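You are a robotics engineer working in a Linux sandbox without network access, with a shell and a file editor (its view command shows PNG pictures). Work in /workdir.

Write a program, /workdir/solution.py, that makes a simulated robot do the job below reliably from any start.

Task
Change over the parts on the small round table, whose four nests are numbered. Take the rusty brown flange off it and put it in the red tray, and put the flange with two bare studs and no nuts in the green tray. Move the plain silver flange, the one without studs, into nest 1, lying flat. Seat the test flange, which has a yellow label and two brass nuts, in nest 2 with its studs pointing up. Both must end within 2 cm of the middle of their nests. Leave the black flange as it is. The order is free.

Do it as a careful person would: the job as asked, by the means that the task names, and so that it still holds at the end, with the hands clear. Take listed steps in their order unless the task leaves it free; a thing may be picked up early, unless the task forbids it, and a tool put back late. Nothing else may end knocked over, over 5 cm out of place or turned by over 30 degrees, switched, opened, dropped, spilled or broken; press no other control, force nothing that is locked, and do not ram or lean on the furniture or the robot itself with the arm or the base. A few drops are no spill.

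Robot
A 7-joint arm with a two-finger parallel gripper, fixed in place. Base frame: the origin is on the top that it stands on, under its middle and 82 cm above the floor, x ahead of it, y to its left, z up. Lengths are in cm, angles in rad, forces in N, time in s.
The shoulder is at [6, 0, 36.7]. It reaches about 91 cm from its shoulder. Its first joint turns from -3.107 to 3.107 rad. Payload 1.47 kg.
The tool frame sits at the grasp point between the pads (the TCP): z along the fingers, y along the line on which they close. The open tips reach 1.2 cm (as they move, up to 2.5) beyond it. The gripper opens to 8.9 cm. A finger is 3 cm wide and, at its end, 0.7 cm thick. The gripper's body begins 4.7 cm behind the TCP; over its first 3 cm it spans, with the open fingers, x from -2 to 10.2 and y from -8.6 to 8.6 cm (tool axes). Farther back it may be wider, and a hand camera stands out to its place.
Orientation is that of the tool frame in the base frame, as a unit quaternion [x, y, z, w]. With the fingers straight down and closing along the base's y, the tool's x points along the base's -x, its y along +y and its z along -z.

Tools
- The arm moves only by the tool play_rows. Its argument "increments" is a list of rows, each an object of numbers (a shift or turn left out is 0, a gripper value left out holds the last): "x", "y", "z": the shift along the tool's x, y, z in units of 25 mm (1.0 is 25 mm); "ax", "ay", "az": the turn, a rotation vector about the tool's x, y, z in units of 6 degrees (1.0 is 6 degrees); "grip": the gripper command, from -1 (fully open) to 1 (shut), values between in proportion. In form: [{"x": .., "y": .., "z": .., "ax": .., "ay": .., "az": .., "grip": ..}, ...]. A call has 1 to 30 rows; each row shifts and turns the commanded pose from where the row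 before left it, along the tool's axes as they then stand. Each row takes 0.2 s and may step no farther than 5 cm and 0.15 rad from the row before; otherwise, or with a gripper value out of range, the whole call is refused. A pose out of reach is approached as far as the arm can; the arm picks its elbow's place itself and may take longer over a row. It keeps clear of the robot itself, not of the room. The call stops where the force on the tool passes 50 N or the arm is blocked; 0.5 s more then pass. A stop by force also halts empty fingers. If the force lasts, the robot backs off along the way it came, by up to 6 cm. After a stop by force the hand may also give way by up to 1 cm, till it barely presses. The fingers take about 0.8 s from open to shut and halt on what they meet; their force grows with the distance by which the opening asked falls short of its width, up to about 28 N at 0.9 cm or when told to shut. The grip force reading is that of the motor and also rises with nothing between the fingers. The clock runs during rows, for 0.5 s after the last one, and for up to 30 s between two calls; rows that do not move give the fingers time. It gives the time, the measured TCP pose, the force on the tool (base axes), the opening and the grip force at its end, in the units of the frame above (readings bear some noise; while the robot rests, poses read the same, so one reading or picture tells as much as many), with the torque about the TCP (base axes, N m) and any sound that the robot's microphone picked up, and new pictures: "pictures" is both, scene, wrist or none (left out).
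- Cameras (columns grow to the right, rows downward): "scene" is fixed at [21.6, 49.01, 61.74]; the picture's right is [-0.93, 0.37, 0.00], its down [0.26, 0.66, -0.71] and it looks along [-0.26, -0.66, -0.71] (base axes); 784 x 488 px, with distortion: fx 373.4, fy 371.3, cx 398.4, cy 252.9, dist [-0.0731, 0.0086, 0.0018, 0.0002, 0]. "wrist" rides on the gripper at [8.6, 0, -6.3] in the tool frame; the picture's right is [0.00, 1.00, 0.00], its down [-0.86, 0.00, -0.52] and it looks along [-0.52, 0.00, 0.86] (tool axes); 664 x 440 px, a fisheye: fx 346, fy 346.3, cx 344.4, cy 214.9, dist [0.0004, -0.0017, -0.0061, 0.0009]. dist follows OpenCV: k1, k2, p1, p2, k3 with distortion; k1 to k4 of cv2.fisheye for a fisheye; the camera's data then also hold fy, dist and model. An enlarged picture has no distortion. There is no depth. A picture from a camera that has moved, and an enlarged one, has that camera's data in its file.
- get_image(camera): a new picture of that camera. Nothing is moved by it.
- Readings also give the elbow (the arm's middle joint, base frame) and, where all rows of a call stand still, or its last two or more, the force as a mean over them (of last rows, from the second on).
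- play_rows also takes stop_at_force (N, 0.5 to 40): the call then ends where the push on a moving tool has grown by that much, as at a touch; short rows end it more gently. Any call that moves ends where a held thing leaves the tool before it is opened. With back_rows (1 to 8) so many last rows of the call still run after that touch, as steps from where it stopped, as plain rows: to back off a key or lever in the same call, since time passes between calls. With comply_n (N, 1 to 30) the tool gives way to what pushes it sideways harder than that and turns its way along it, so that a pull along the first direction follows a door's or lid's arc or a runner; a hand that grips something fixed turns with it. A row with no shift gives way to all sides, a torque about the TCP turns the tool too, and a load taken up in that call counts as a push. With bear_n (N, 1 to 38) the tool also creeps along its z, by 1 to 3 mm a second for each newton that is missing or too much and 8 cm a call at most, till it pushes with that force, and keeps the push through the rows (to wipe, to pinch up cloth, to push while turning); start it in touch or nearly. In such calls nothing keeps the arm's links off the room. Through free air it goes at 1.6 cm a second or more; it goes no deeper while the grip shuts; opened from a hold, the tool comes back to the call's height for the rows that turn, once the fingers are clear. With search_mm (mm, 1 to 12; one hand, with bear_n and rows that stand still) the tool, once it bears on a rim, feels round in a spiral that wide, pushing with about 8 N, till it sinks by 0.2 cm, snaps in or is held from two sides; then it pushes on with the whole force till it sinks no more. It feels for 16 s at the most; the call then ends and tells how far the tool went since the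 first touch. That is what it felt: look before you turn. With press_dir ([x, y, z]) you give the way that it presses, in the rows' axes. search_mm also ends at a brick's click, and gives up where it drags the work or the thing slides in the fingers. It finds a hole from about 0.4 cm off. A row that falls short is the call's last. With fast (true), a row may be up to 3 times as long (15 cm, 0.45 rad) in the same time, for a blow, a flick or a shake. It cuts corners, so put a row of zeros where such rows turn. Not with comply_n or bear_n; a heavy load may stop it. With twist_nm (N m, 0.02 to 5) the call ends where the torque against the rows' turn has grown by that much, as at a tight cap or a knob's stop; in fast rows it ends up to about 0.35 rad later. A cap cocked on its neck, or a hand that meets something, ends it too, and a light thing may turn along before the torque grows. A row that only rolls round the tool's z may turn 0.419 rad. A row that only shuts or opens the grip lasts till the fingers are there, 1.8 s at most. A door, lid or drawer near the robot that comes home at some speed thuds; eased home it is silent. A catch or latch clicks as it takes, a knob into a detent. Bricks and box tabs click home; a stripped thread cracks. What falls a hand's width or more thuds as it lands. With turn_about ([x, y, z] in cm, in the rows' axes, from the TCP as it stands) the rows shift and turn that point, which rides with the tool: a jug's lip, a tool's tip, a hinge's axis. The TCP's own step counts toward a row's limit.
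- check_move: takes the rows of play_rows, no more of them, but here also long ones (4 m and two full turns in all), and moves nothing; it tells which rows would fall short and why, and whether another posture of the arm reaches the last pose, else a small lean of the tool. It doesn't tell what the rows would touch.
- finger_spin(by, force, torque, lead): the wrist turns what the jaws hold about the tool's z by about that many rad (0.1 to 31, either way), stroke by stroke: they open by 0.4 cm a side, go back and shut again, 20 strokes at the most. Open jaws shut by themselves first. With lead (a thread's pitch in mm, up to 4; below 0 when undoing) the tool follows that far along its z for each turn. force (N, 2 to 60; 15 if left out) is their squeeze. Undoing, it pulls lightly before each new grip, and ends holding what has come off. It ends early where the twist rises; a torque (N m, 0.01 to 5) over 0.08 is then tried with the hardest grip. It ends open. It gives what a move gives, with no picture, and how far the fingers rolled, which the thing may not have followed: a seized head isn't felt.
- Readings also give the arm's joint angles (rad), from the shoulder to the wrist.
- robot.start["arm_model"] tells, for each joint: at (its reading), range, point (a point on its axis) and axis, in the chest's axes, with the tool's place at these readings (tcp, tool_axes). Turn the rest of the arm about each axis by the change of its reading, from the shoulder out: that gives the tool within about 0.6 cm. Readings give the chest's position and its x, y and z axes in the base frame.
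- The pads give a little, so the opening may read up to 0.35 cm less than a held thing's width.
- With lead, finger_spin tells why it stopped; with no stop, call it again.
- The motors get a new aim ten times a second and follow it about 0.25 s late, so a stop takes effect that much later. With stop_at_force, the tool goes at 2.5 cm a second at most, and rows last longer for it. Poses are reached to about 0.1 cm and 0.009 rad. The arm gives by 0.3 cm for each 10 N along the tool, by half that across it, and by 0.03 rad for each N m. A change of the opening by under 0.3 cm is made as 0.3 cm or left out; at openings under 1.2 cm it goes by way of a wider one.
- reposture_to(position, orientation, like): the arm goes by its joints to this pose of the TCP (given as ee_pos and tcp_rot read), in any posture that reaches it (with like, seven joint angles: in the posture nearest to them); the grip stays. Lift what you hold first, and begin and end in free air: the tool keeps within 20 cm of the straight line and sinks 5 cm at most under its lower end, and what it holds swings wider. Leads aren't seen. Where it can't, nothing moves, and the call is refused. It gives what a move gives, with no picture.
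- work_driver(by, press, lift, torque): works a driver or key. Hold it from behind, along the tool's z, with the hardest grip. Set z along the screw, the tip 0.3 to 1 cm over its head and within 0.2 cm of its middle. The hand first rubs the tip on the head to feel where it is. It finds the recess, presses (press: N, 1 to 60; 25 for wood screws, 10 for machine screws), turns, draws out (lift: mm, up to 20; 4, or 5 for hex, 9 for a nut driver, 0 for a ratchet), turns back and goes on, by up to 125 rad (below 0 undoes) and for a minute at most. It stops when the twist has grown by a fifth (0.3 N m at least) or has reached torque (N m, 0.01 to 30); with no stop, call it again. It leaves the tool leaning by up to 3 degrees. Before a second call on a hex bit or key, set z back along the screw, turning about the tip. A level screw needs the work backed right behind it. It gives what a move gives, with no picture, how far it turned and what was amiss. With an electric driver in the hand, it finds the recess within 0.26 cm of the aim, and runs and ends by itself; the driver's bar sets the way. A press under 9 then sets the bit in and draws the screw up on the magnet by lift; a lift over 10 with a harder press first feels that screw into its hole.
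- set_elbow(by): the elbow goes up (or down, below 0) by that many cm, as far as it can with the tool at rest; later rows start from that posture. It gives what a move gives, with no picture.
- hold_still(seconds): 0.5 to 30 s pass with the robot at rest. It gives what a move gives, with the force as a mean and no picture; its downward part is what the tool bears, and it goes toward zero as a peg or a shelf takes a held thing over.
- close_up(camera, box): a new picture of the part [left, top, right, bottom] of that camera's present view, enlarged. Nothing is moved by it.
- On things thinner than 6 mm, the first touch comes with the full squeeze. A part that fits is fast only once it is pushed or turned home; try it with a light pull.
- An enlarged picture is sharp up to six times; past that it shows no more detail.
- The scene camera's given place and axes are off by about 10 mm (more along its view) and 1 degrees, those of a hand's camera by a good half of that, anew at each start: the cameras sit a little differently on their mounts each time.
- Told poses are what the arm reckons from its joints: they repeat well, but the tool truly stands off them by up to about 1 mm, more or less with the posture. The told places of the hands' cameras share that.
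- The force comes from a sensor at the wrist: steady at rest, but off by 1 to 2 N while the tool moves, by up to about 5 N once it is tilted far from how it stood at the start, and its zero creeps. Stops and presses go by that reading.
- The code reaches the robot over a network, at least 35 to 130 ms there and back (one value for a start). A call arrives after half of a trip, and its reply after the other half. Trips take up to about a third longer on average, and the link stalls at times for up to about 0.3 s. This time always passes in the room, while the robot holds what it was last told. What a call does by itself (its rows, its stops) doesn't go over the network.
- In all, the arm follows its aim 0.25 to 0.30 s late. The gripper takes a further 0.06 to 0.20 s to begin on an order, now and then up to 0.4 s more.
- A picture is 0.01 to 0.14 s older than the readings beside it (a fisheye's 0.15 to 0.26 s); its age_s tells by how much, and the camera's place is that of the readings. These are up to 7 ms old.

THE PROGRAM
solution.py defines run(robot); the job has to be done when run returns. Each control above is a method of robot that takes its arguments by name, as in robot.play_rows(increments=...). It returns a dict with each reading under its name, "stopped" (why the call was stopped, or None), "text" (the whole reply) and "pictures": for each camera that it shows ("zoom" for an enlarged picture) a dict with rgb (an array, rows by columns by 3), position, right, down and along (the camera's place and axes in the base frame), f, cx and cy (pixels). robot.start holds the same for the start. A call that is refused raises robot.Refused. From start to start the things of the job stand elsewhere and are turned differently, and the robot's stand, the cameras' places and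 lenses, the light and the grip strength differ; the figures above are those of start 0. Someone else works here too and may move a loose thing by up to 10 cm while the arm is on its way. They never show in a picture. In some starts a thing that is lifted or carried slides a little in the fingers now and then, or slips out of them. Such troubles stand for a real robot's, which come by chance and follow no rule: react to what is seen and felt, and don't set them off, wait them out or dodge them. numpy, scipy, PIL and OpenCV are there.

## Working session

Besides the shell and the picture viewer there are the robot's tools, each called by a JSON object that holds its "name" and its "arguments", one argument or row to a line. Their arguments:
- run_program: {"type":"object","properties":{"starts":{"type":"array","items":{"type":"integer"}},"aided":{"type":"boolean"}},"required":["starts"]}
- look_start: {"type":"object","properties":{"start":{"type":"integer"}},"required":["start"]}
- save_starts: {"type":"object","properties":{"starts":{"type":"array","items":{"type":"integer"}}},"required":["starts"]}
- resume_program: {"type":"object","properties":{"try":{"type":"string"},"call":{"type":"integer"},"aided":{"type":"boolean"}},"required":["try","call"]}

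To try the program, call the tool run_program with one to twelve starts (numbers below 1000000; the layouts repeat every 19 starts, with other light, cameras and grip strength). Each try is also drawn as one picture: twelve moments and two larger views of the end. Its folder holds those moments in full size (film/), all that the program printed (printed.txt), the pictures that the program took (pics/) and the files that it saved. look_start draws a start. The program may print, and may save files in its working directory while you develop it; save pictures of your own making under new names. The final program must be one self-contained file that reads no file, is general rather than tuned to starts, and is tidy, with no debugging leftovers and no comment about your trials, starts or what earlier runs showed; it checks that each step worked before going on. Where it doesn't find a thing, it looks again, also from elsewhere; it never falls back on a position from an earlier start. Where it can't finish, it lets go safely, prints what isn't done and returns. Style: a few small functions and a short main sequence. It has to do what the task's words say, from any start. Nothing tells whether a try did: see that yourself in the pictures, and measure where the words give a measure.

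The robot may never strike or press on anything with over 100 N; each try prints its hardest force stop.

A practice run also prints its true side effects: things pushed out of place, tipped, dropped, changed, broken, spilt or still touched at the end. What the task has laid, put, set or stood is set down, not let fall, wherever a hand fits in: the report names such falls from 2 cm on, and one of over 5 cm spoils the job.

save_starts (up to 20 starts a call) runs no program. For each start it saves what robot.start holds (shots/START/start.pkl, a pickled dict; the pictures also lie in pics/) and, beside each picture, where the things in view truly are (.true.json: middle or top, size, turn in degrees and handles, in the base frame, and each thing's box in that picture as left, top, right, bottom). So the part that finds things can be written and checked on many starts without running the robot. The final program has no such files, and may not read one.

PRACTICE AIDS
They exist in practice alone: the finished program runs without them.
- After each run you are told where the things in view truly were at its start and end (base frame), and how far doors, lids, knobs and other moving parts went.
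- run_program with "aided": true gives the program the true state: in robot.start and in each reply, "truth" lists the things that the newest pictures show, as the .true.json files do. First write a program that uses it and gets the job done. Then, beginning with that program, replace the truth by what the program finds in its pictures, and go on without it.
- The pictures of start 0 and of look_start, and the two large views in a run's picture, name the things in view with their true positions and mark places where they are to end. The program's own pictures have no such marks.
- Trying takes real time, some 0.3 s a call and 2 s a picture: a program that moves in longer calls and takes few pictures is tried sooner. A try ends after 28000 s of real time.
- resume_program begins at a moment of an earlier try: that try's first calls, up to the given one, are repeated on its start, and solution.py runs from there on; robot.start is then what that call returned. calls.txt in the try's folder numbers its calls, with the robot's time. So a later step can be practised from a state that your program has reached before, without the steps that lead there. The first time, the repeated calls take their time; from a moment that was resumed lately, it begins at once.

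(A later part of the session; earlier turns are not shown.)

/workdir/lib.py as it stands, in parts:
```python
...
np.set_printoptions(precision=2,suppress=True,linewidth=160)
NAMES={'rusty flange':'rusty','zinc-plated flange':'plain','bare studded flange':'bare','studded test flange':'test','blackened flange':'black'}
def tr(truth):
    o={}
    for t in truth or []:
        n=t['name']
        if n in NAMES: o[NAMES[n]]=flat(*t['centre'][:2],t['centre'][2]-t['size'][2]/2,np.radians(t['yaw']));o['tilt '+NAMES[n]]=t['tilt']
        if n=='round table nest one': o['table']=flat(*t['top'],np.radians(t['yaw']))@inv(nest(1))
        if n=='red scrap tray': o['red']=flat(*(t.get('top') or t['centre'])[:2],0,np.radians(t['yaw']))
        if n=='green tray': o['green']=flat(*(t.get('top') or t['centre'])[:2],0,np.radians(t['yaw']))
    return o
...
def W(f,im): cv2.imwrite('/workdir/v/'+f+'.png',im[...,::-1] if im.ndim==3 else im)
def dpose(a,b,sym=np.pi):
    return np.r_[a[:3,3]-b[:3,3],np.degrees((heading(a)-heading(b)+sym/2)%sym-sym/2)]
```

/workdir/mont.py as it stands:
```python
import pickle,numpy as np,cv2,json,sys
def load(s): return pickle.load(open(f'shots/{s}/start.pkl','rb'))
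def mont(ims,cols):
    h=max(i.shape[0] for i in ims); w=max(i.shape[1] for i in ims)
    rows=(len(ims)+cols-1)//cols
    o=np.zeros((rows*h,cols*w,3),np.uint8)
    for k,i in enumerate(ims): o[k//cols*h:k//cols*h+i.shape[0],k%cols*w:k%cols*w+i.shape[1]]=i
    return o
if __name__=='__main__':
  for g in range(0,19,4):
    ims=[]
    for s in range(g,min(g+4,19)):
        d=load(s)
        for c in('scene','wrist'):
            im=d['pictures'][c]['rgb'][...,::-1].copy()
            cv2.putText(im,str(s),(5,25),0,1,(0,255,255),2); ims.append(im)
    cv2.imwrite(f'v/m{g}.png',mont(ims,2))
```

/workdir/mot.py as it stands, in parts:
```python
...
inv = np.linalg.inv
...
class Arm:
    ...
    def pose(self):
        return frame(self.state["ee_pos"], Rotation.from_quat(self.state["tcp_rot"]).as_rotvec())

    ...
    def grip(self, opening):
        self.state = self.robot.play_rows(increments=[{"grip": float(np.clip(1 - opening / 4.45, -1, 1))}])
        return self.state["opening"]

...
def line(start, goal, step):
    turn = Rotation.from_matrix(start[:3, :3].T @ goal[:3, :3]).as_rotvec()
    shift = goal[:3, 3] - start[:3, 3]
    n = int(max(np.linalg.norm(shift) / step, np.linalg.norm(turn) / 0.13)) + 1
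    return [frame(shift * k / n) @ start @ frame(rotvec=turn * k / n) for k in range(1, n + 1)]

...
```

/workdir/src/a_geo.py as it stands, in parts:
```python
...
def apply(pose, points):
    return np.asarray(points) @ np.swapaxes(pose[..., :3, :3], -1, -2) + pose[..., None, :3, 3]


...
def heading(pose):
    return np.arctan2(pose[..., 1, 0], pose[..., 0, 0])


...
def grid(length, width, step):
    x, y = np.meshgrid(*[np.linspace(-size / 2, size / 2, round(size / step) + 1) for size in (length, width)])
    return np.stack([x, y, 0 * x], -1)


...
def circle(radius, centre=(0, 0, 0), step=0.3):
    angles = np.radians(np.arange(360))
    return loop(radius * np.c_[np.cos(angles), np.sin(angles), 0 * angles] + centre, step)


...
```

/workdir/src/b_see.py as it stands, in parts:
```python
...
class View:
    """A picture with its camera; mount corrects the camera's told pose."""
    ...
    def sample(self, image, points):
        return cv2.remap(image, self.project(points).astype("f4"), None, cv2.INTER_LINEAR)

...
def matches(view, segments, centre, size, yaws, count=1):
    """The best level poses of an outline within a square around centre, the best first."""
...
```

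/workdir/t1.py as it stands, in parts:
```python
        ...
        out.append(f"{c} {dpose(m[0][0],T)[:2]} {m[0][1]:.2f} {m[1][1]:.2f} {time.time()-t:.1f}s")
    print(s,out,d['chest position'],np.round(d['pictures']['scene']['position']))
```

```bash
cd /workdir && cat > t9.py <<'EOF'
from lib import *
allt=pickle.load(open('allt.pkl','rb'))
ims=[]
for s in (3,13,15,16):
    d=load(s);ims.append(d['pictures']['scene']['rgb'])
    T=tr(list(allt[s].values()));print(s,{k:np.r_[v[:2,3],np.degrees(heading(v))].round() for k,v in T.items() if not k.startswith('tilt')})
W('a',mont(ims,2))
for s in range(19):
    T=tr(list(allt[s].values()));print(s,T['table'][:2,3].round(),round(np.degrees(heading(T['table']))),'test',T['test'][:2,3],'red',T['red'][:2,3] if 'red' in T else None,'green',T['green'][:2,3])
EOF
python t9.py
```

```text
3 {'rusty': array([ 28.,  19., -18.]), 'red': array([   7.,  -31., -162.]), 'plain': array([ 38.,  33., 180.]), 'table': array([  42.,   18., -180.]), 'bare': array([ 42.,   4., -77.]), 'green': array([ 24.,  40., -82.]), 'test': array([  0.,  41., -90.]), 'black': array([54., 18., 90.])}
13 {'rusty': array([  68.,   27., -135.]), 'red': array([33., 24., 58.]), 'plain': array([ 82.,  28., 135.]), 'table': array([ 77.,  18., 135.]), 'bare': array([68., 14., 66.]), 'green': array([ 66.,  51., 101.]), 'test': array([  80.,   78., -135.]), 'black': array([86.,  9., 45.])}
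15 {'rusty': array([ 48., -29., 180.]), 'red': array([  33.,   -4., -107.]), 'plain': array([ 60., -42.,  90.]), 'table': array([ 48., -42.,  90.]), 'bare': array([ 35., -41., -90.]), 'green': array([ 66., -10., 104.]), 'test': array([ 90.,  -3., 180.]), 'black': array([ 48., -54.,   0.])}
16 {'rusty': array([ 66., -30.,  26.]), 'red': array([ 36.,  -3., -87.]), 'plain': array([ 78., -38.,  89.]), 'table': array([ 68., -42.,  90.]), 'bare': array([ 55., -41., -90.]), 'green': array([ 92., -19., 175.]), 'test': array([ 84.,   5., 180.]), 'black': array([ 71., -52.,  56.])}
0 [42. -2.] -180 test [-6.1 31.6] red [  6.  -34.2] green [20.8 23.4]
1 [42. -2.] -180 test [-1.  38.6] red [  1.6 -40.2] green [22.1 35.5]
2 [42. -2.] -180 test [ 3.8 27.1] red [  0.5 -35.6] green [24.6 21.1]
3 [42. 18.] -180 test [ 0.1 41.2] red [  7.1 -30.6] green [23.9 39.9]
4 [42. -2.] -180 test [ 7.6 36.4] red [  2.8 -37.7] green [27.4 37.8]
5 [42. 18.] -180 test [ 8.2 41.8] red None green [25.7 48.1]
6 [42. 18.] -180 test [ 0.1 33. ] red [  5.2 -34. ] green [22.8 42.3]
7 [42. 18.] -180 test [ 5.3 25.5] red [  2.5 -32.1] green [ 3.4 55.8]
8 [42.  3.] -180 test [-5.7 39.5] red None green [24.5 32.7]
9 [42. -2.] -180 test [ 7.8 27.7] red [  4.5 -47.3] green [27.  24.4]
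10 [42. -2.] -180 test [-4.6 39.8] red [  4.3 -50.2] green [25.6 34.7]
11 [42. 18.] -180 test [ 0.4 43.9] red [  2.6 -35.4] green [22.1 45. ]
12 [42. -7.] -180 test [-2.9 27.2] red [  1.4 -40.9] green [25.2 21.2]
13 [77. 18.] 135 test [80.5 77.7] red [32.7 23.8] green [65.7 51.3]
14 [42.  8.] -180 test [ 0.7 37.1] red [  4.2 -38.4] green [21.3 21.3]
15 [ 48. -42.] 90 test [90.3 -2.6] red [32.7 -3.7] green [ 66.3 -10.1]
16 [ 68. -42.] 90 test [83.5  5.2] red [35.9 -2.9] green [ 92.4 -18.8]
17 [42.  3.] -180 test [-4.9 37.4] red [  0.7 -46.1] green [24.8 36.5]
18 [42.  3.] -180 test [-0.5 38.5] red None green [21.8 36.7]
```

View /workdir/v/a.png

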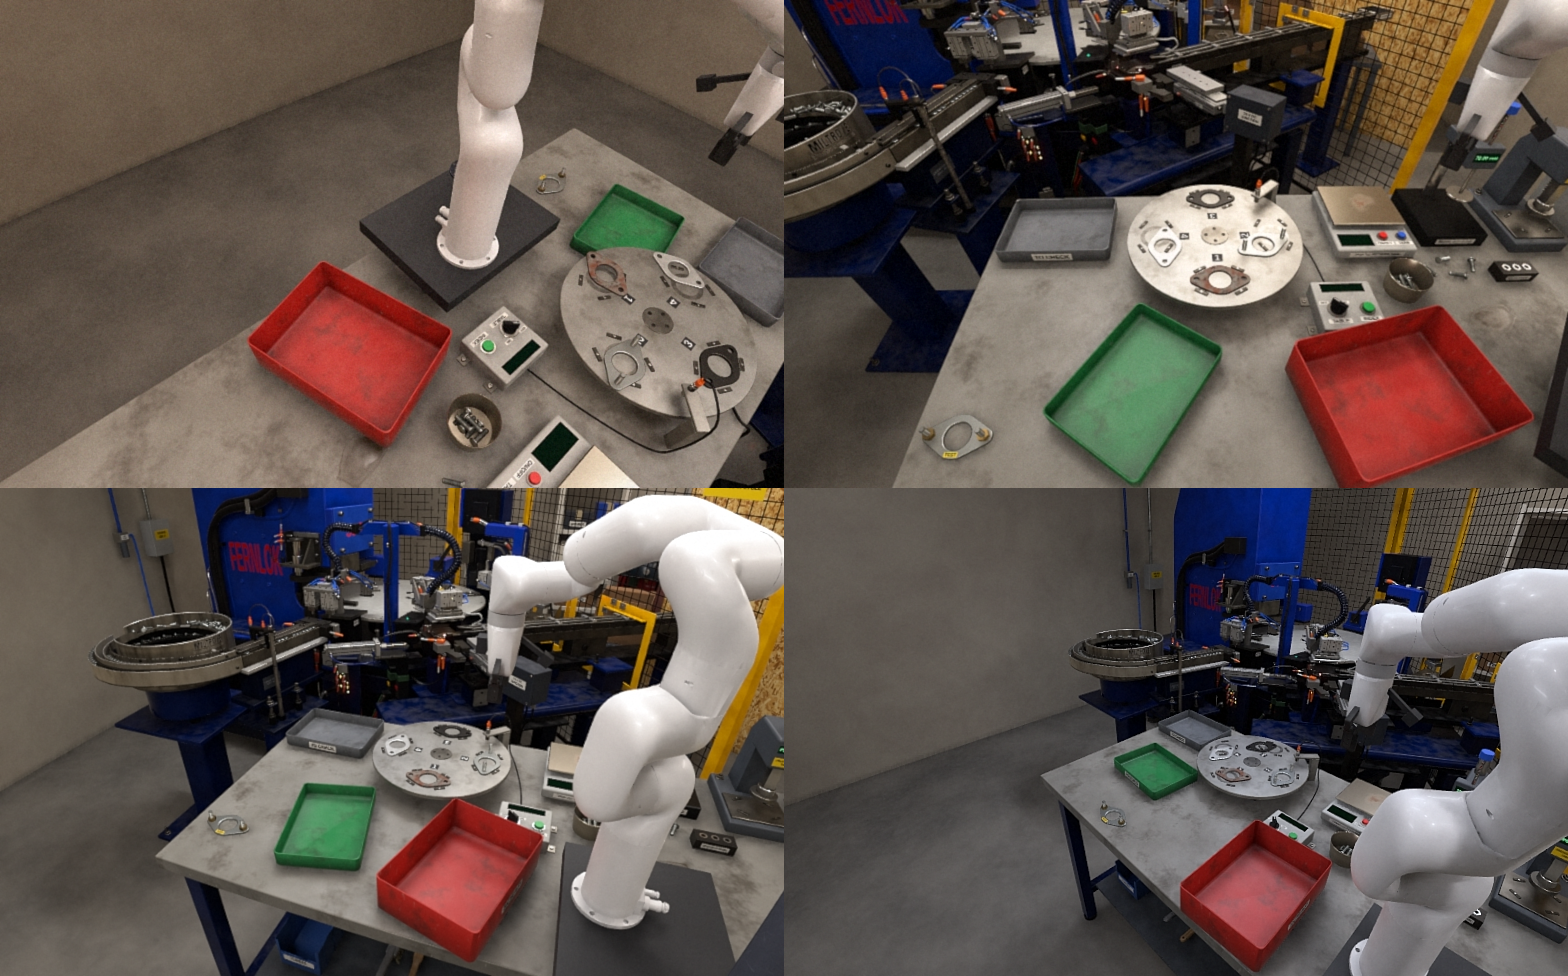

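```bash
cd /workdir && cat > t9.py <<'EOF'
from lib import *
allt=pickle.load(open('allt.pkl','rb'))
g=grid(100,200,.2)+[15,45,-6.8];st=[]
for s in range(38):
    d=load(s);T=tr(list(allt[s%19].values()))['table'];v=View(d['pictures']['scene'])
    c=matches(v,RINGS,T[:3,3],10,[0])[0][0];T=T.copy();T[:2,3]=c[:2,3]
    P=apply(T,g);im=v.sample(v.rgb,P).astype('f2')
    ang=((P-v.pose[:3,3])@v.pose[:3,2])/norm(P-v.pose[:3,3],axis=-1)
    im[(im.max(-1)==0)|(ang<.55)]=np.nan;st.append(im)
im=np.nan_to_num(np.nanmedian(np.array(st),0)).astype('u1')
im=np.ascontiguousarray(im.transpose(1,0,2));im=cv2.resize(im,None,fx=1.6,fy=1.6)
for y in range(-50,146,10):
    u=int((y+55)*8);cv2.line(im,(u,0),(u,12),(255,255,0));cv2.putText(im,str(y),(u-10,25),0,.45,(255,255,0))
    for x in range(-30,66,10): cv2.circle(im,(u,int((x+35)*8)),1,(0,255,255),-1)
for x in range(-30,66,10): cv2.putText(im,str(x),(2,int((x+35)*8)+4),0,.45,(255,255,0))
W('a',im)
W('b',mont([load(s)['pictures']['scene']['rgb'] for s in (5,11,19,32)],2))
EOF
python t9.py 2>&1 | tail -1
```

```text
(no output)
```

View /workdir/v/a.png

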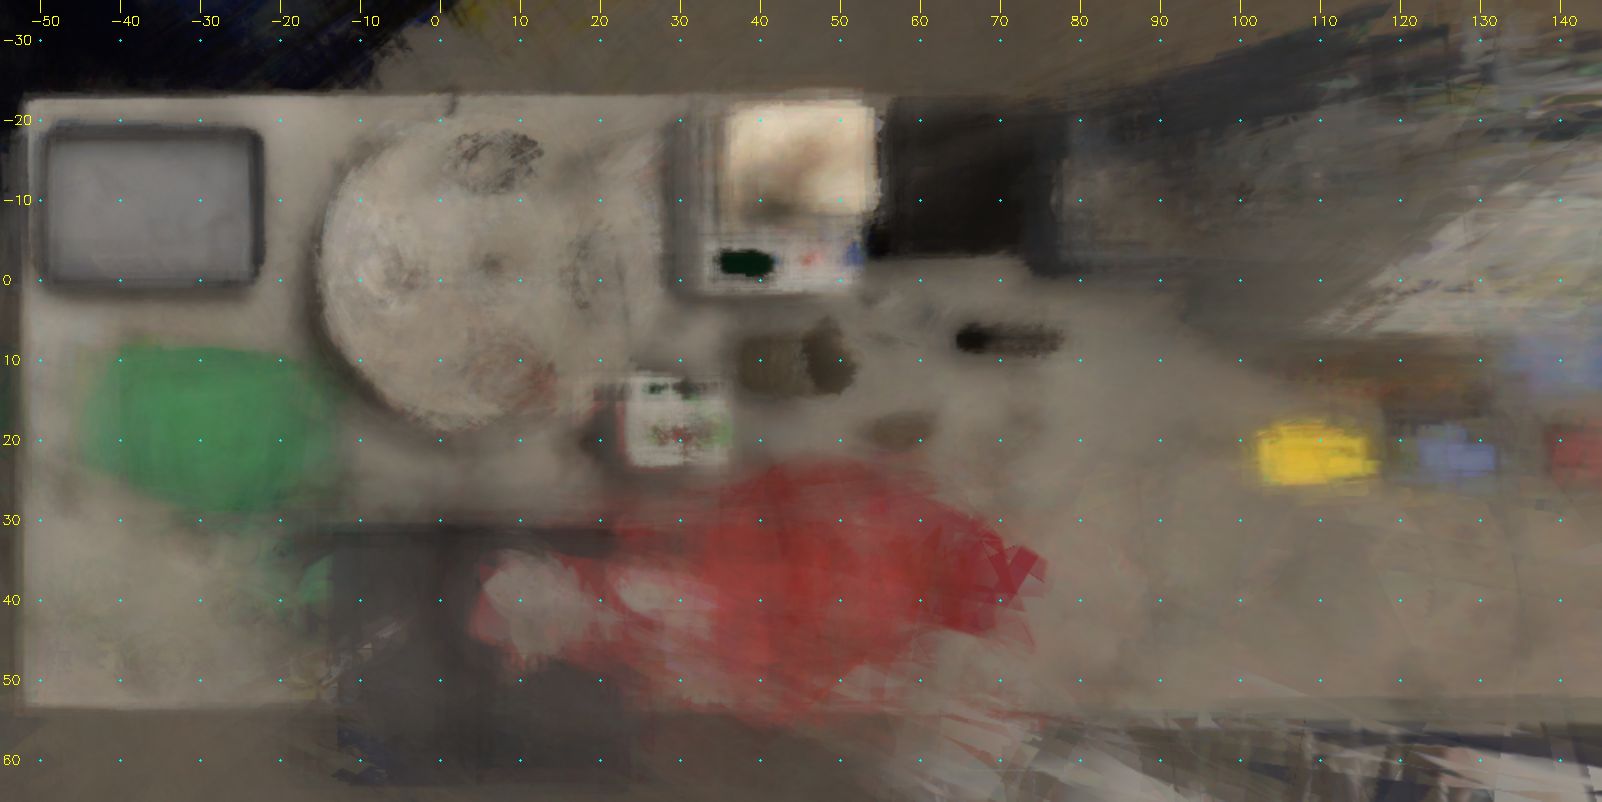

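View /workdir/v/b.png

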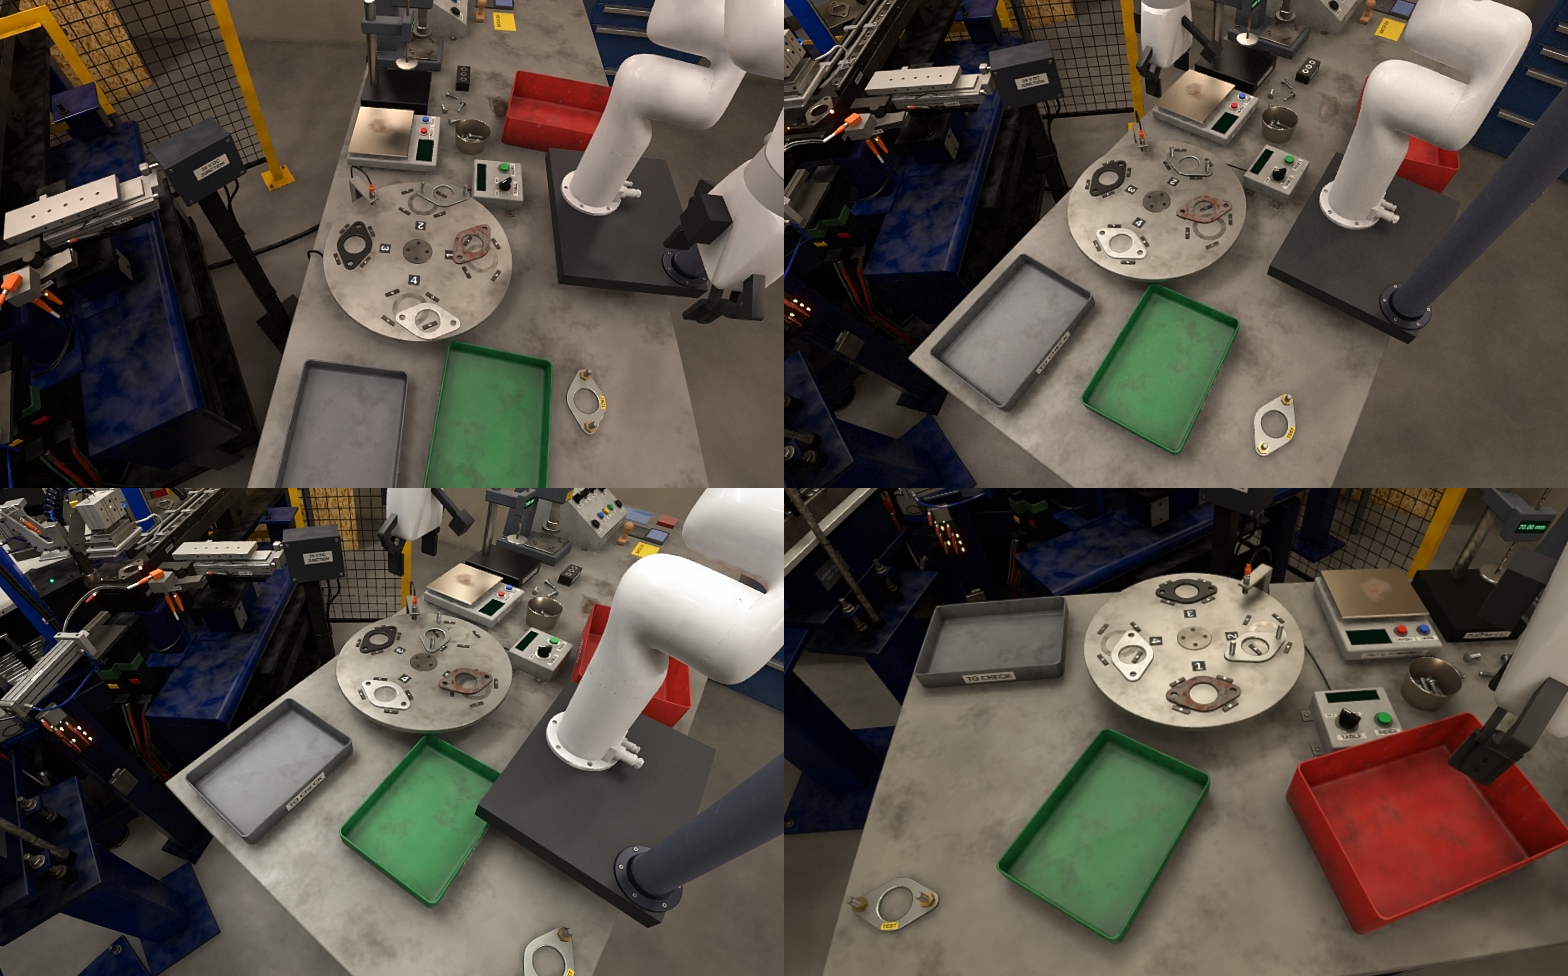

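```bash
cd /workdir && cat > src/a_geo.py <<'EOF'
"""Changes over the flanges on the round table. Lengths are in cm, angles in rad, poses are 4x4 matrices."""
import itertools

import cv2
import numpy as np
from numpy.linalg import inv, norm
from scipy.optimize import least_squares
from scipy.spatial.transform import Rotation

JOBS = {"rusty flange": "red tray", "bare-studded flange": "green tray", "plain flange": "nest 1", "test flange": "nest 2"}
NESTS = {"nest 1": 1, "nest 2": 2}
TRAYS = {"red tray": (30.0, 22.0, 9.0), "green tray": (26.0, 19.0, 4.0)}
STUDDED = ("bare-studded flange", "test flange")

# The parts. A flange's origin is the middle of its underside, with x along it; the table's x points to nest 1.
TABLE_Z, TABLE_R, NEST_R, TAG_R, TAG_SIZE, HUB_R, HUB_HEIGHT = 6.8, 19.0, 12.8, 6.6, 2.2, 3.0, 0.3
BLOCK_AT, BLOCK_SIZE, BLOCK_HEIGHT, TRAY_FLOOR = (3.77, 2.84), (2.8, 0.7), 0.4, 0.4
THICK, BODY_R, BORE_R, END_R, STUD_X, STUD_R, STUD_TOP = 0.6, 3.55, 2.28, 1.3, 4.6, 0.5, 3.4
FLANK = np.arcsin((BODY_R - END_R) / STUD_X)
# Equipment to keep clear of, as x, y, length, width, top: control box, scale, cup and gauge in the table's frame.
EQUIPMENT = [(17, 25, 13, 13, -1), (-9, 37.5, 23, 19, -1.5), (10.5, 40.5, 9, 9, -1.5), (-13, 85, 18, 64, 28)]

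# The robot. The hand is a set of boxes in the tool frame: x and y ranges, and how far along z each one reaches.
SHOULDER, UPPER_ARM, FOREARM, WRIST_OFFSET, TOOL_LENGTH = np.array([6.0, 0.0, 36.7]), 29.77, 35.12, 7.6, 24.7
BASE_PLATE, POLE, CAMERA = (0, 4.25, 27, 33.5, 10), (-9.5, 17, 8, 8, 70), np.array([8.6, 0, -6.3])
TIP, PAD, OPEN, SQUEEZE = 1.88, 1.5, 8.2, 5.8
HAND = np.array([[-1.5, 1.5, 3.55, 4.85, TIP], [-1.5, 1.5, -4.85, -3.55, TIP], [-1.5, 1.5, -5.4, 5.4, 1.1],
                 [-2, 2, -6.8, 6.8, -2.1], [-2.6, 2.6, -8.5, 8.5, -3.8], [0, 10.8, -1.9, 1.9, -5.0],
                 [-4, 4, -6.5, 6.5, -7.7], [-6.7, 0, -1.9, 1.9, -7.6], [-5, 5, -6.5, 6.5, -13]])
FOOTPRINT = np.array([[-5.9, 5.9, -1.3, 1.3, 0], [-4.4, 4.4, -2.5, 2.5, 0], [-2.4, 2.4, -3.55, 3.55, 0]])


class Trouble(Exception):
    """A step did not work out."""


# ---------------------------------------------------------------- geometry

def frame(position=(0, 0, 0), rotvec=(0, 0, 0)):
    pose = np.eye(4)
    pose[:3, :3], pose[:3, 3] = Rotation.from_rotvec(rotvec).as_matrix(), position
    return pose


def flat(x=0, y=0, z=0, yaw=0):
    return frame((x, y, z), (0, 0, yaw))


def apply(pose, points):
    return np.asarray(points) @ np.swapaxes(pose[..., :3, :3], -1, -2) + pose[..., None, :3, 3]


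def wrap(angle):
    return (angle + np.pi) % (2 * np.pi) - np.pi


def heading(pose):
    return np.arctan2(pose[..., 1, 0], pose[..., 0, 0])


def bearing(pose):
    return np.arctan2(pose[..., 1, 3] - SHOULDER[1], pose[..., 0, 3] - SHOULDER[0])


def level(pose):
    return flat(*pose[:3, 3], heading(pose))


def raised(pose, height):
    return flat(z=height) @ pose


def apart(a, b):
    return norm(a[:3, 3] - b[:3, 3])


def grid(length, width, step):
    x, y = np.meshgrid(*[np.linspace(-size / 2, size / 2, round(size / step) + 1) for size in (length, width)])
    return np.stack([x, y, 0 * x], -1)


def slab(x, y, length, width, top, step=1.5):
    return grid(length, width, step).reshape(-1, 3) + [x, y, top]


def loop(corners, step):
    """A closed polygon as short segments, an array of shape (n, 2, 3)."""
    corners = np.vstack([corners, corners[:1]])
    way = np.r_[0, np.cumsum(norm(np.diff(corners, axis=0), axis=1))]
    count = round(way[-1] / step)
    at = (np.arange(count)[:, None] + [0.5, 0.55]) * way[-1] / count
    return np.stack([np.interp(at, way, corners[:, i]) for i in range(3)], -1)


def circle(radius, centre=(0, 0, 0), step=0.3):
    angles = np.radians(np.arange(360))
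    return loop(radius * np.c_[np.cos(angles), np.sin(angles), 0 * angles] + centre, step)


def rectangle(length, width, step=0.3):
    return loop(np.array([[1, 1, 0], [-1, 1, 0], [-1, -1, 0], [1, -1, 0]]) * [length / 2, width / 2, 0], step)


def hull(*outlines):
    points = np.vstack(outlines)[:, 0]
    return loop(points[cv2.convexHull(points[:, :2].astype("f4"), returnPoints=False)[:, 0]], 0.3)


def nest(number):
    return flat(yaw=(number - 1) * np.pi / 2) @ flat(NEST_R, yaw=np.pi / 2)


def tag(number):
    return nest(number) @ flat(y=NEST_R - TAG_R)


UP, DOWN = np.array([0.0, 0.0, 1.0]), frame(rotvec=(np.pi, 0, 0))
STUDS = np.array([[-STUD_X, 0, 0], [STUD_X, 0, 0]])
OUTLINE = hull(circle(BODY_R, step=0.05), *[circle(END_R, stud, 0.05) for stud in STUDS])
FLANGE = np.vstack([OUTLINE, circle(BORE_R)[:, ::-1]])
HOLES = np.vstack([circle(0.55, stud + THICK * UP, 0.15) for stud in STUDS])
STUD_TOPS = np.vstack([circle(STUD_R, stud + STUD_TOP * UP, 0.15) for stud in STUDS])
RINGS = np.vstack([circle(TABLE_R, step=0.6), circle(HUB_R, HUB_HEIGHT * UP)])
TAGS = np.vstack([apply(tag(n), rectangle(TAG_SIZE, TAG_SIZE, 0.275)) for n in (1, 2, 3, 4)])
BLOCKS = np.vstack([apply(nest(n) @ flat(i * BLOCK_AT[0], j * BLOCK_AT[1], 0, -i * j * FLANK), rectangle(*BLOCK_SIZE, 0.35))
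                    for n in (1, 2, 3, 4) for i in (-1, 1) for j in (-1, 1)])
SENSOR = apply(flat(yaw=0.75 * np.pi), np.vstack([slab(18.4, 0, 8.6, 2.4, 2.9, 0.8), slab(15.3, 0, 1.4, 1.4, 6.9, 0.7),
                                                  slab(19.6, 0, 7.2, 0.8, 8.4, 0.8)]))


# ---------------------------------------------------------------- the edges that a part shows to an eye

def facing(walls, eye):
    return np.cross(walls[:, 1] - walls[:, 0], eye - walls[:, 0])[:, 2] < 0


def silhouette(walls, height, eye):
    return walls + ~facing(walls, eye)[:, None, None] * height * UP


def table_edges(eye):
    return np.vstack([RINGS, TAGS, silhouette(BLOCKS, BLOCK_HEIGHT, eye)])


def flange_edges(eye):
    return np.vstack([FLANGE + THICK * UP, FLANGE[facing(FLANGE, eye)]])


def hole_edges(eye):
    """The far rims of the bolt holes, which studs would hide."""
    return HOLES[~facing(HOLES, eye)]


def stud_edges(eye):
    shank = (np.arange(1.5, 3.2, 0.15)[:, None, None] + [[0], [0.02]]) * UP
    across = np.cross(eye - STUDS, UP)
    across *= STUD_R / norm(across, axis=1, keepdims=True)
    return np.vstack([STUD_TOPS, *[shank + foot for foot in (*STUDS + across, *STUDS - across)]])
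EOF
cat > src/b_see.py <<'EOF'


# ---------------------------------------------------------------- laying models on pictures

def edge_tensor(rgb):
    """Per pixel, the products xx, xy and yy of the colour gradient; 1 is about the faintest edge that counts."""
    smooth = cv2.GaussianBlur(np.sqrt(rgb.astype("f4") + 10), None, 0.7)
    x, y = (np.atleast_3d(cv2.Sobel(smooth, -1, *order)) for order in ((1, 0), (0, 1)))
    return np.dstack([(x * x).sum(-1), (x * y).sum(-1), (y * y).sum(-1)]) / 3


class View:
    """A picture with its camera; mount corrects the camera's told pose."""

    def __init__(self, picture, mount=np.eye(4)):
        self.picture, self.mount, self.rgb, self.tensor = picture, mount, picture["rgb"], edge_tensor(picture["rgb"])
        told = np.eye(4)
        told[:3] = np.transpose([picture[key] for key in ("right", "down", "along", "position")])
        self.pose = told @ mount

    def project(self, points):
        lens = self.picture
        x, y, z = np.moveaxis((points - self.pose[:3, 3]) @ self.pose[:3, :3], -1, 0)
        r = np.hypot(x, y) + 1e-9
        angle, k = np.arctan2(r, z), lens.get("dist", np.zeros(4))
        if lens.get("model") == "fisheye":
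            bent = angle * np.polyval([*k[3::-1], 1], np.minimum(angle, 1.2) ** 2)
        else:
            bent = np.tan(np.minimum(angle, 1.1))
            bent = bent * np.polyval([k[1], k[0], 1], bent ** 2)
        return np.stack([lens["cx"] + lens["f"] * bent * x / r, lens["cy"] + lens.get("fy", lens["f"]) * bent * y / r], -1)

    def sample(self, points):
        return cv2.remap(self.rgb, self.project(points).astype("f4"), None, cv2.INTER_LINEAR)

    def eye(self, pose):
        return (inv(pose) @ self.pose)[:3, 3]

    def edges_near(self, segments, reach):
        """For each segment: its pixel, its normal, the way along that to the edge beside it, and how sure that is."""
        pixels, ahead = np.moveaxis(self.project(segments), 1, 0)
        normals = (ahead - pixels)[:, ::-1] * [1, -1] / (norm(ahead - pixels, axis=1, keepdims=True) + 1e-9)
        steps = np.linspace(-3, 3, 25) * reach
        probes = pixels[:, None] + steps[:, None] * normals[:, None]
        xx, xy, yy = np.moveaxis(cv2.remap(self.tensor, probes.astype("f4"), None, cv2.INTER_CUBIC), -1, 0)
        across = xx * normals[:, :1] ** 2 + 2 * xy * normals[:, :1] * normals[:, 1:] + yy * normals[:, 1:] ** 2
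        peaks = (across >= np.roll(across, 1, 1)) & (across >= np.roll(across, -1, 1))
        weights = peaks * np.clip(across / (abs(xx + yy) + 1), 0, 1) ** 3 * np.exp(-0.5 * (steps / reach) ** 2)
        return pixels, normals, weights @ steps / (weights.sum(1) + 1e-9), weights.max(1)

    def support(self, model, pose, reach=1.2):
        """The share of the model's edges that the picture shows at this pose."""
        return self.edges_near(apply(pose, model(self.eye(pose))), reach)[3].mean()


def refine(views, model, start, spread, reaches=(4, 4, 3, 3, 2, 2, 1.5, 1.5, 1, 1)):
    """The pose, within about spread (shift, turn) of start, that lays the model on the pictures' edges."""
    def posed(x):
        return start @ frame(x[:3], x[3:])

    x, tiny = np.zeros(6), 1e-4
    for reach in reaches:
        pose, nudged = posed(x), np.array([posed(x + nudge) for nudge in tiny * np.eye(6)])
        rows, wanted = [np.diag(2 * reach / np.array(spread))], [-2 * reach * x / spread]
        for view in views:
            segments = model(view.eye(pose))
            pixels, normals, offsets, weights = view.edges_near(apply(pose, segments), reach)
            slopes = ((view.project(apply(nudged, segments[:, 0])) - pixels) * normals).sum(-1) / tiny
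            rows.append((slopes * np.sqrt(weights)).T)
            wanted.append(offsets * np.sqrt(weights))
        x = x + np.linalg.lstsq(np.vstack(rows), np.concatenate(wanted), rcond=None)[0]
    return posed(x)


def matches(view, segments, centre, size, yaws, count=1):
    """The level poses, within a square round centre, at which an outline fits the picture best."""
    cell = 0.3
    span = int(norm(segments[..., :2], axis=-1).max() / cell) + 2
    points = grid(*[2 * cell * (round(size / 2 / cell) + span)] * 2, cell) + centre
    pixels = cv2.resize(view.project(points).astype("f4"), None, fx=3, fy=3)
    xx, xy, yy = np.moveaxis(edge_tensor(cv2.remap(view.rgb, pixels, None, cv2.INTER_LINEAR)), -1, 0)
    inside = ((pixels > 3) & (pixels < np.array(view.rgb.shape[1::-1]) - 4)).all(-1)
    directions = np.dstack([xx - yy, 2 * xy]) * (inside / (xx + yy + 1))[..., None]
    directions = cv2.resize(cv2.GaussianBlur(directions, None, 1.2), points.shape[1::-1], interpolation=cv2.INTER_AREA)
    scores = []
    for yaw in yaws:
        turned = apply(flat(yaw=yaw), segments)[..., :2]
        column, row = (np.round(turned[:, 0] / cell).astype(int) + span).T
        angle = 2 * np.arctan2(*(turned[:, 1] - turned[:, 0]).T[::-1])
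        template = np.zeros((2 * span + 1, 2 * span + 1, 2), "f4")
        np.add.at(template, (row, column), -np.c_[np.cos(angle), np.sin(angle)])
        scores.append(cv2.matchTemplate(directions, template, cv2.TM_CCORR))
    best, turn = np.max(scores, 0), np.argmax(scores, 0)
    peaks = np.argwhere(best == cv2.dilate(best, np.ones((13, 13))))
    peaks = peaks[np.argsort(-best[tuple(peaks.T)])[:count]]
    return [flat(*points[row + span, column + span], yaws[turn[row, column]]) for row, column in peaks]
EOF
cat > src/c_table.py <<'EOF'


# ---------------------------------------------------------------- finding the things

def table_in(view, near, size):
    """The table's pose, up to quarter turns, and the share of its edges that show."""
    middle = matches(view, RINGS, [*near[:2], TABLE_Z], size, [0])[0]
    pose = matches(view, table_edges(view.eye(middle)), middle[:3, 3], 3, np.radians(np.arange(0, 90, 2)))[0]
    pose = refine([view], table_edges, pose, [1, 1, 1, 0.03, 0.03, 0.05])
    return pose, view.support(table_edges, pose)


def calibrate(views, poses):
    """The error of the hand camera's mount and the table pose with which the table's poses in all views agree."""
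    first, marks = flat(*poses[0][:2, 3], TABLE_Z, heading(poses[0])), BLOCKS[::8, 0]

    def unpack(x):
        return frame(x[:3], x[3:6]), first @ flat(x[6], x[7], 0, x[8])

    def misfit(x):
        (mount, table), errors = unpack(x), [x[:6] * [1, 1, 1, 50, 50, 50]]
        for view, pose in zip(views, poses):
            quarter = flat(yaw=np.round((heading(table) - heading(pose)) / (np.pi / 2)) * np.pi / 2)
            shown = view.pose @ inv(view.pose @ mount) @ table
            errors.append((view.project(apply(shown, marks)) - view.project(apply(pose @ quarter, marks))).ravel())
        return np.concatenate(errors)

    return unpack(least_squares(misfit, np.zeros(9), x_scale="jac").x)


def legibility(views, table):
    """How well the tags read 1, 2, 3, 4 with the table at this pose."""
    total = 0
    for number, view in itertools.product((1, 2, 3, 4), views):
        glyph = cv2.putText(np.zeros((35, 31), "u1"), str(number), (1, 31), cv2.FONT_HERSHEY_SIMPLEX, 1.4, 255, 5)
        patch = view.sample(apply(table @ tag(number), grid(TAG_SIZE, TAG_SIZE, 0.05)[::-1]))[..., 1]
        total += max(cv2.matchTemplate(patch, cv2.GaussianBlur(glyph, None, 1.5), cv2.TM_CCOEFF_NORMED).max(), 0) ** 3
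    return total
EOF
cat > src/d_things.py <<'EOF'


def tray_in(view, name, white, near, size, last=None):
    """The pose of a tray, found by its colour, and how fully it shows."""
    length, width, height = TRAYS[name]
    r, g, b = np.moveaxis((cv2.GaussianBlur(view.rgb, None, 1) + 6.0) / white, -1, 0)
    mask = r > 1.6 * np.maximum(g, b) if name == "red tray" else g > 1.25 * np.maximum(r, b)
    view = View({**view.picture, "rgb": cv2.GaussianBlur(255 * mask.astype("u1"), None, 1.5)}, view.mount)
    bench, walls = grid(size, size, 1) + [*near[:2], height / 2], rectangle(length - 0.3, width - 0.3, 0.5)
    middle = bench.reshape(-1, 3)[cv2.blur(view.sample(bench), (21, 21), borderType=cv2.BORDER_CONSTANT).argmax()]

    def edges(eye):
        return silhouette(walls, height, eye)

    def score(pose):
        return view.support(edges, pose, 2.5) * view.sample(apply(pose, grid(length, width, 1))).mean() / 255

    rims = matches(view, walls, [*middle[:2], height], 20, np.radians(np.arange(0, 180, 4)), 5)
    starts = [raised(rim, -height) for rim in rims] + ([] if last is None else [last])
    best = max((refine([view], edges, start, [2, 2, 1e-3, 1e-4, 1e-4, 0.1], (8, 6, 4, 3, 2)) for start in starts), key=score)
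    return best, score(best)


def flange_near(views, start):
    """The pose of a flange that lies about at start, maybe aslant, and the share of its edges that show."""
    def score(pose):
        return np.mean([view.support(flange_edges, pose, 1.5) for view in views])

    leans = [(0, 0, 0), (0.1, 0, 0), (-0.1, 0, 0), (0, 0.07, 0), (0, -0.07, 0)]
    best = max((refine(views, flange_edges, start @ frame(rotvec=lean), [1, 1, 0.7, 0.15, 0.15, 0.1]) for lean in leans), key=score)
    return best, score(best)


def name_of(view, flange, white):
    """Tells the flanges apart by their yellow, their rust, their studs and their darkness."""
    def tints(points):
        return np.log((view.sample(apply(flange, points[None, :, 0] + THICK * UP))[0] + 8.0) / (white + 8)).T

    r, g, b = tints(np.vstack([circle(2.9, step=0.1), *[circle(0.9, stud, 0.1) for stud in STUDS]]))
    studs = view.support(stud_edges, flange, 2) - 0.5 * view.support(hole_edges, flange)
    darkness = np.median(tints(circle(1.3))[1]) - np.median(g)
    view.features = np.mean((g - b > 0.25) & (g - b > r - g)), np.percentile(r - g, 75), studs, darkness  # DEV
    if np.mean((g - b > 0.25) & (g - b > r - g)) > 0.05:
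        return "test flange"
    if np.percentile(r - g, 75) > 0.125:
        return "rusty flange"
    if studs > 0.08:
        return "bare-studded flange"
    return "black flange" if darkness > 0.35 else "plain flange"


def flanges_in(view, white, near, size):
    """The flanges within a square round near, by name."""
    starts = [raised(pose, -THICK) for z in (0.2, 3.5, TABLE_Z + 0.2, BASE_PLATE[4])
              for pose in matches(view, FLANGE, [*near[:2], z + THICK], size, np.radians(np.arange(0, 180, 5)), 6)]
    likely = [start for start in starts if view.support(flange_edges, start, 3) > 0.4]
    found = {}
    for pose, score in sorted((flange_near([view], start) for start in likely), key=lambda fit: -fit[1]):
        if score > 0.45 and pose[2, 3] > -2 and all(apart(pose, other) > 3 for other in found.values()):
            found.setdefault(name_of(view, pose, white), pose)
    return found


def held_flange(view, tool, hold):
    """The pose of the flange between the fingers, where it may have slid or swung round the line of the grip."""
    pads, best = tool @ frame((0, 0, TIP - THICK / 2)), (None, 0)
    for swing, turn in itertools.product((0, 0.2, -0.2, 0.45, -0.45, 0.8, -0.8, 1.3, -1.3), (0, 0.2, -0.2)):
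        start = pads @ frame(rotvec=(0, swing, 0)) @ inv(pads) @ tool @ hold @ flat(yaw=turn)
        pose = refine([view], flange_edges, start, [0.7, 0.3, 0.3, 0.05, 0.15, 0.15], (12, 8, 6, 4, 3, 2, 1.5, 1.5))
        best = max(best, (pose, view.support(flange_edges, pose, 2)), key=lambda fit: fit[1])
        if best[1] > 0.55:
            break
    return best
EOF
python - <<'EOF'
s=open('/workdir/lib.py').read()
s=s.replace("NAMES={'rusty flange':'rusty','zinc-plated flange':'plain','bare studded flange':'bare','studded test flange':'test','blackened flange':'black'}","NAMES={'rusty flange':'rusty flange','zinc-plated flange':'plain flange','bare studded flange':'bare-studded flange','studded test flange':'test flange','blackened flange':'black flange'}").replace("o['red']","o['red tray']").replace("o['green']","o['green tray']")
open('/workdir/lib.py','w').write(s)
EOF
cat > t3.py <<'EOF'
from lib import *
F={}
for s in (0,3,7,10):
    log=pickle.load(open(f'runs/006_start{s}/log.pkl','rb'));m=np.load(f'runs/006_start{s}/mount.npy')
    tab=tr(log[0]['truth'])['table'];v=View(log[1]['pic'],m)
    white=np.median(v.sample(apply(tab,grid(26,26,.5))),(0,1))
    for i,l in enumerate(log):
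        tg=l['tag'].split();T=tr(l['truth'])
        if tg[0] in('held','lost','low','hover'): continue
        v=View(l['pic'],m);t=time.time()
        ray=l['pose'][:3,:3]@[-.42,0,.91];d=(v.pose[2,3]-3)/-ray[2];near=v.pose[:3,3]+d*ray
        found=flanges_in(v,white,near,1.6*d);out=[]
        for k,p in found.items():
            name_of(v,p,white);true=min((n for n in NAMES.values() if n in T),key=lambda n:apart(T[n],p))
            e=dpose(p,T[true]);F.setdefault(true,[]).append(np.r_[v.features,v.support(flange_edges,p,1.5),abs(e),np.degrees(np.arccos(p[2,2]))-T['tilt '+true]])
            if true!=k or abs(e[:3]).max()>.45: out.append(f'{k} is {true} {e} {v.support(flange_edges,p,1.5):.2f} {np.array(v.features)}')
        miss=[k for k in NAMES.values() if k in T and k not in found and norm(T[k][:2,3]-near[:2])<.6*d]
        if out or miss: print(s,i,l['tag'],len(found),out,'miss',miss,round(time.time()-t,1))
for k,f in F.items(): f=np.array(f);print(k,len(f),'\n ',f.min(0),'\n ',np.median(f,0),'\n ',f.max(0))
EOF
time python t3.py
```

```text
0 11 tray green 3 ['bare-studded flange is black flange [-3.32  3.94  3.3  -3.57] 0.49 [0.   0.05 0.12 0.52]'] miss [] 1.2
0 33 table 4 ['bare-studded flange is plain flange [-2.46  0.26 -2.67 -0.38] 0.65 [ 0.   -0.01  0.08 -0.37]'] miss [] 1.4
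3 0 table 4 ['bare-studded flange is bare-studded flange [-0.76 -0.36 -1.99 -0.19] 0.73 [ 0.   -0.03  0.52  0.02]'] miss [] 1.4
3 1 table 5 ['test flange is test flange [10.11 -2.85  6.9  -5.7 ] 0.51 [ 0.06  0.    0.02 -0.38]'] miss [] 1.5
3 11 tray green 4 ['bare-studded flange is plain flange [ 1.62 -3.94 -6.1   3.39] 0.49 [ 0.   -0.01  0.09 -0.52]'] miss [] 1.2
7 0 table 4 ['bare-studded flange is bare-studded flange [-0.28 -0.12 -1.56  0.16] 0.76 [ 0.   -0.03  0.59  0.01]'] miss [] 1.7
7 2 table 3 ['bare-studded flange is plain flange [-0.02 -0.14 -0.87  0.52] 0.77 [ 0.   -0.06  0.22 -0.22]'] miss ['plain flange'] 1.5
7 4 flange rusty 3 ['test flange is test flange [ 3.5  -1.    2.81  4.85] 0.62 [ 0.09  0.01  0.11 -0.42]'] miss [] 0.7
7 16 tray green 1 ['test flange is test flange [-0.1   0.82  0.52 -3.66] 0.52 [0.17 0.05 0.31 0.16]'] miss [] 0.8
7 24 flange plain 3 ['bare-studded flange is plain flange [-1.13 -0.52 -3.47 -0.71] 0.50 [ 0.   -0.    0.13 -0.25]'] miss [] 0.8
7 38 table 4 ['bare-studded flange is plain flange [-2.56  0.4  -6.23  0.54] 0.51 [ 0.   -0.02  0.18 -0.21]'] miss [] 1.5
10 0 table 4 ['bare-studded flange is bare-studded flange [-0.03  0.06 -1.    0.03] 0.76 [ 0.   -0.04  0.4  -0.04]'] miss [] 1.4
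10 2 table 4 ['plain flange is plain flange [-0.33  0.03 -2.36 -2.36] 0.55 [ 0.   -0.1   0.04 -0.26]'] miss [] 1.4
10 11 tray green 2 ['test flange is test flange [0.63 0.15 0.36 8.15] 0.72 [ 0.2   0.03  0.3  -0.45]'] miss [] 1.1
10 12 flange bare 3 ['plain flange is bare-studded flange [-2.45  0.24 -5.67  1.09] 0.46 [ 0.   -0.01  0.04  0.02]'] miss [] 0.8
10 32 done test 4 ['bare-studded flange is plain flange [-2.98  2.82 -2.92  8.54] 0.50 [ 0.   -0.01  0.09 -0.35]'] miss [] 0.9
black flange 27 
  [ 0.    0.02 -0.4   0.52  0.49  0.01  0.    0.02  0.    0.19] 
  [ 0.    0.05 -0.22  1.06  0.87  0.14  0.06  0.14  0.25  1.76] 
  [0.   0.06 0.12 1.1  0.94 3.32 3.94 3.3  3.57 8.45]
plain flange 39 
  [ 0.   -0.1  -0.39 -0.67  0.47  0.02  0.    0.    0.02  0.49] 
  [ 0.   -0.02 -0.3  -0.35  0.75  0.14  0.11  0.17  0.72  1.56] 
  [ 0.    0.02  0.22 -0.21  0.84  2.98  3.94  6.23  8.54 10.06]
rusty flange 21 
  [ 0.    0.17 -0.38 -0.44  0.61  0.    0.02  0.01  0.02 -1.87] 
  [ 0.    0.19 -0.33  0.23  0.74  0.13  0.07  0.08  0.31  0.53] 
  [ 0.    0.22 -0.21  0.4   0.84  0.34  0.27  0.29  1.    1.77]
bare-studded flange 26 
  [ 0.   -0.04  0.04 -0.34  0.46  0.02  0.02  0.    0.03 -1.61] 
  [ 0.   -0.03  0.45 -0.03  0.74  0.09  0.12  0.15  0.49  0.89] 
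  [ 0.   -0.01  0.66  0.12  0.81  2.45  0.36  5.67  1.77 10.05]
test flange 19 
  [ 0.06  0.    0.02 -0.54  0.51  0.01  0.    0.02  0.04  0.4 ] 
  [ 0.17  0.03  0.48 -0.03  0.72  0.2   0.13  0.16  0.51  1.67] 
  [ 0.2   0.06  0.59  0.16  0.79 10.11  2.85  6.9   8.15  9.43]
real	0m52.825s
user	0m51.950s
sys	0m0.767s
```

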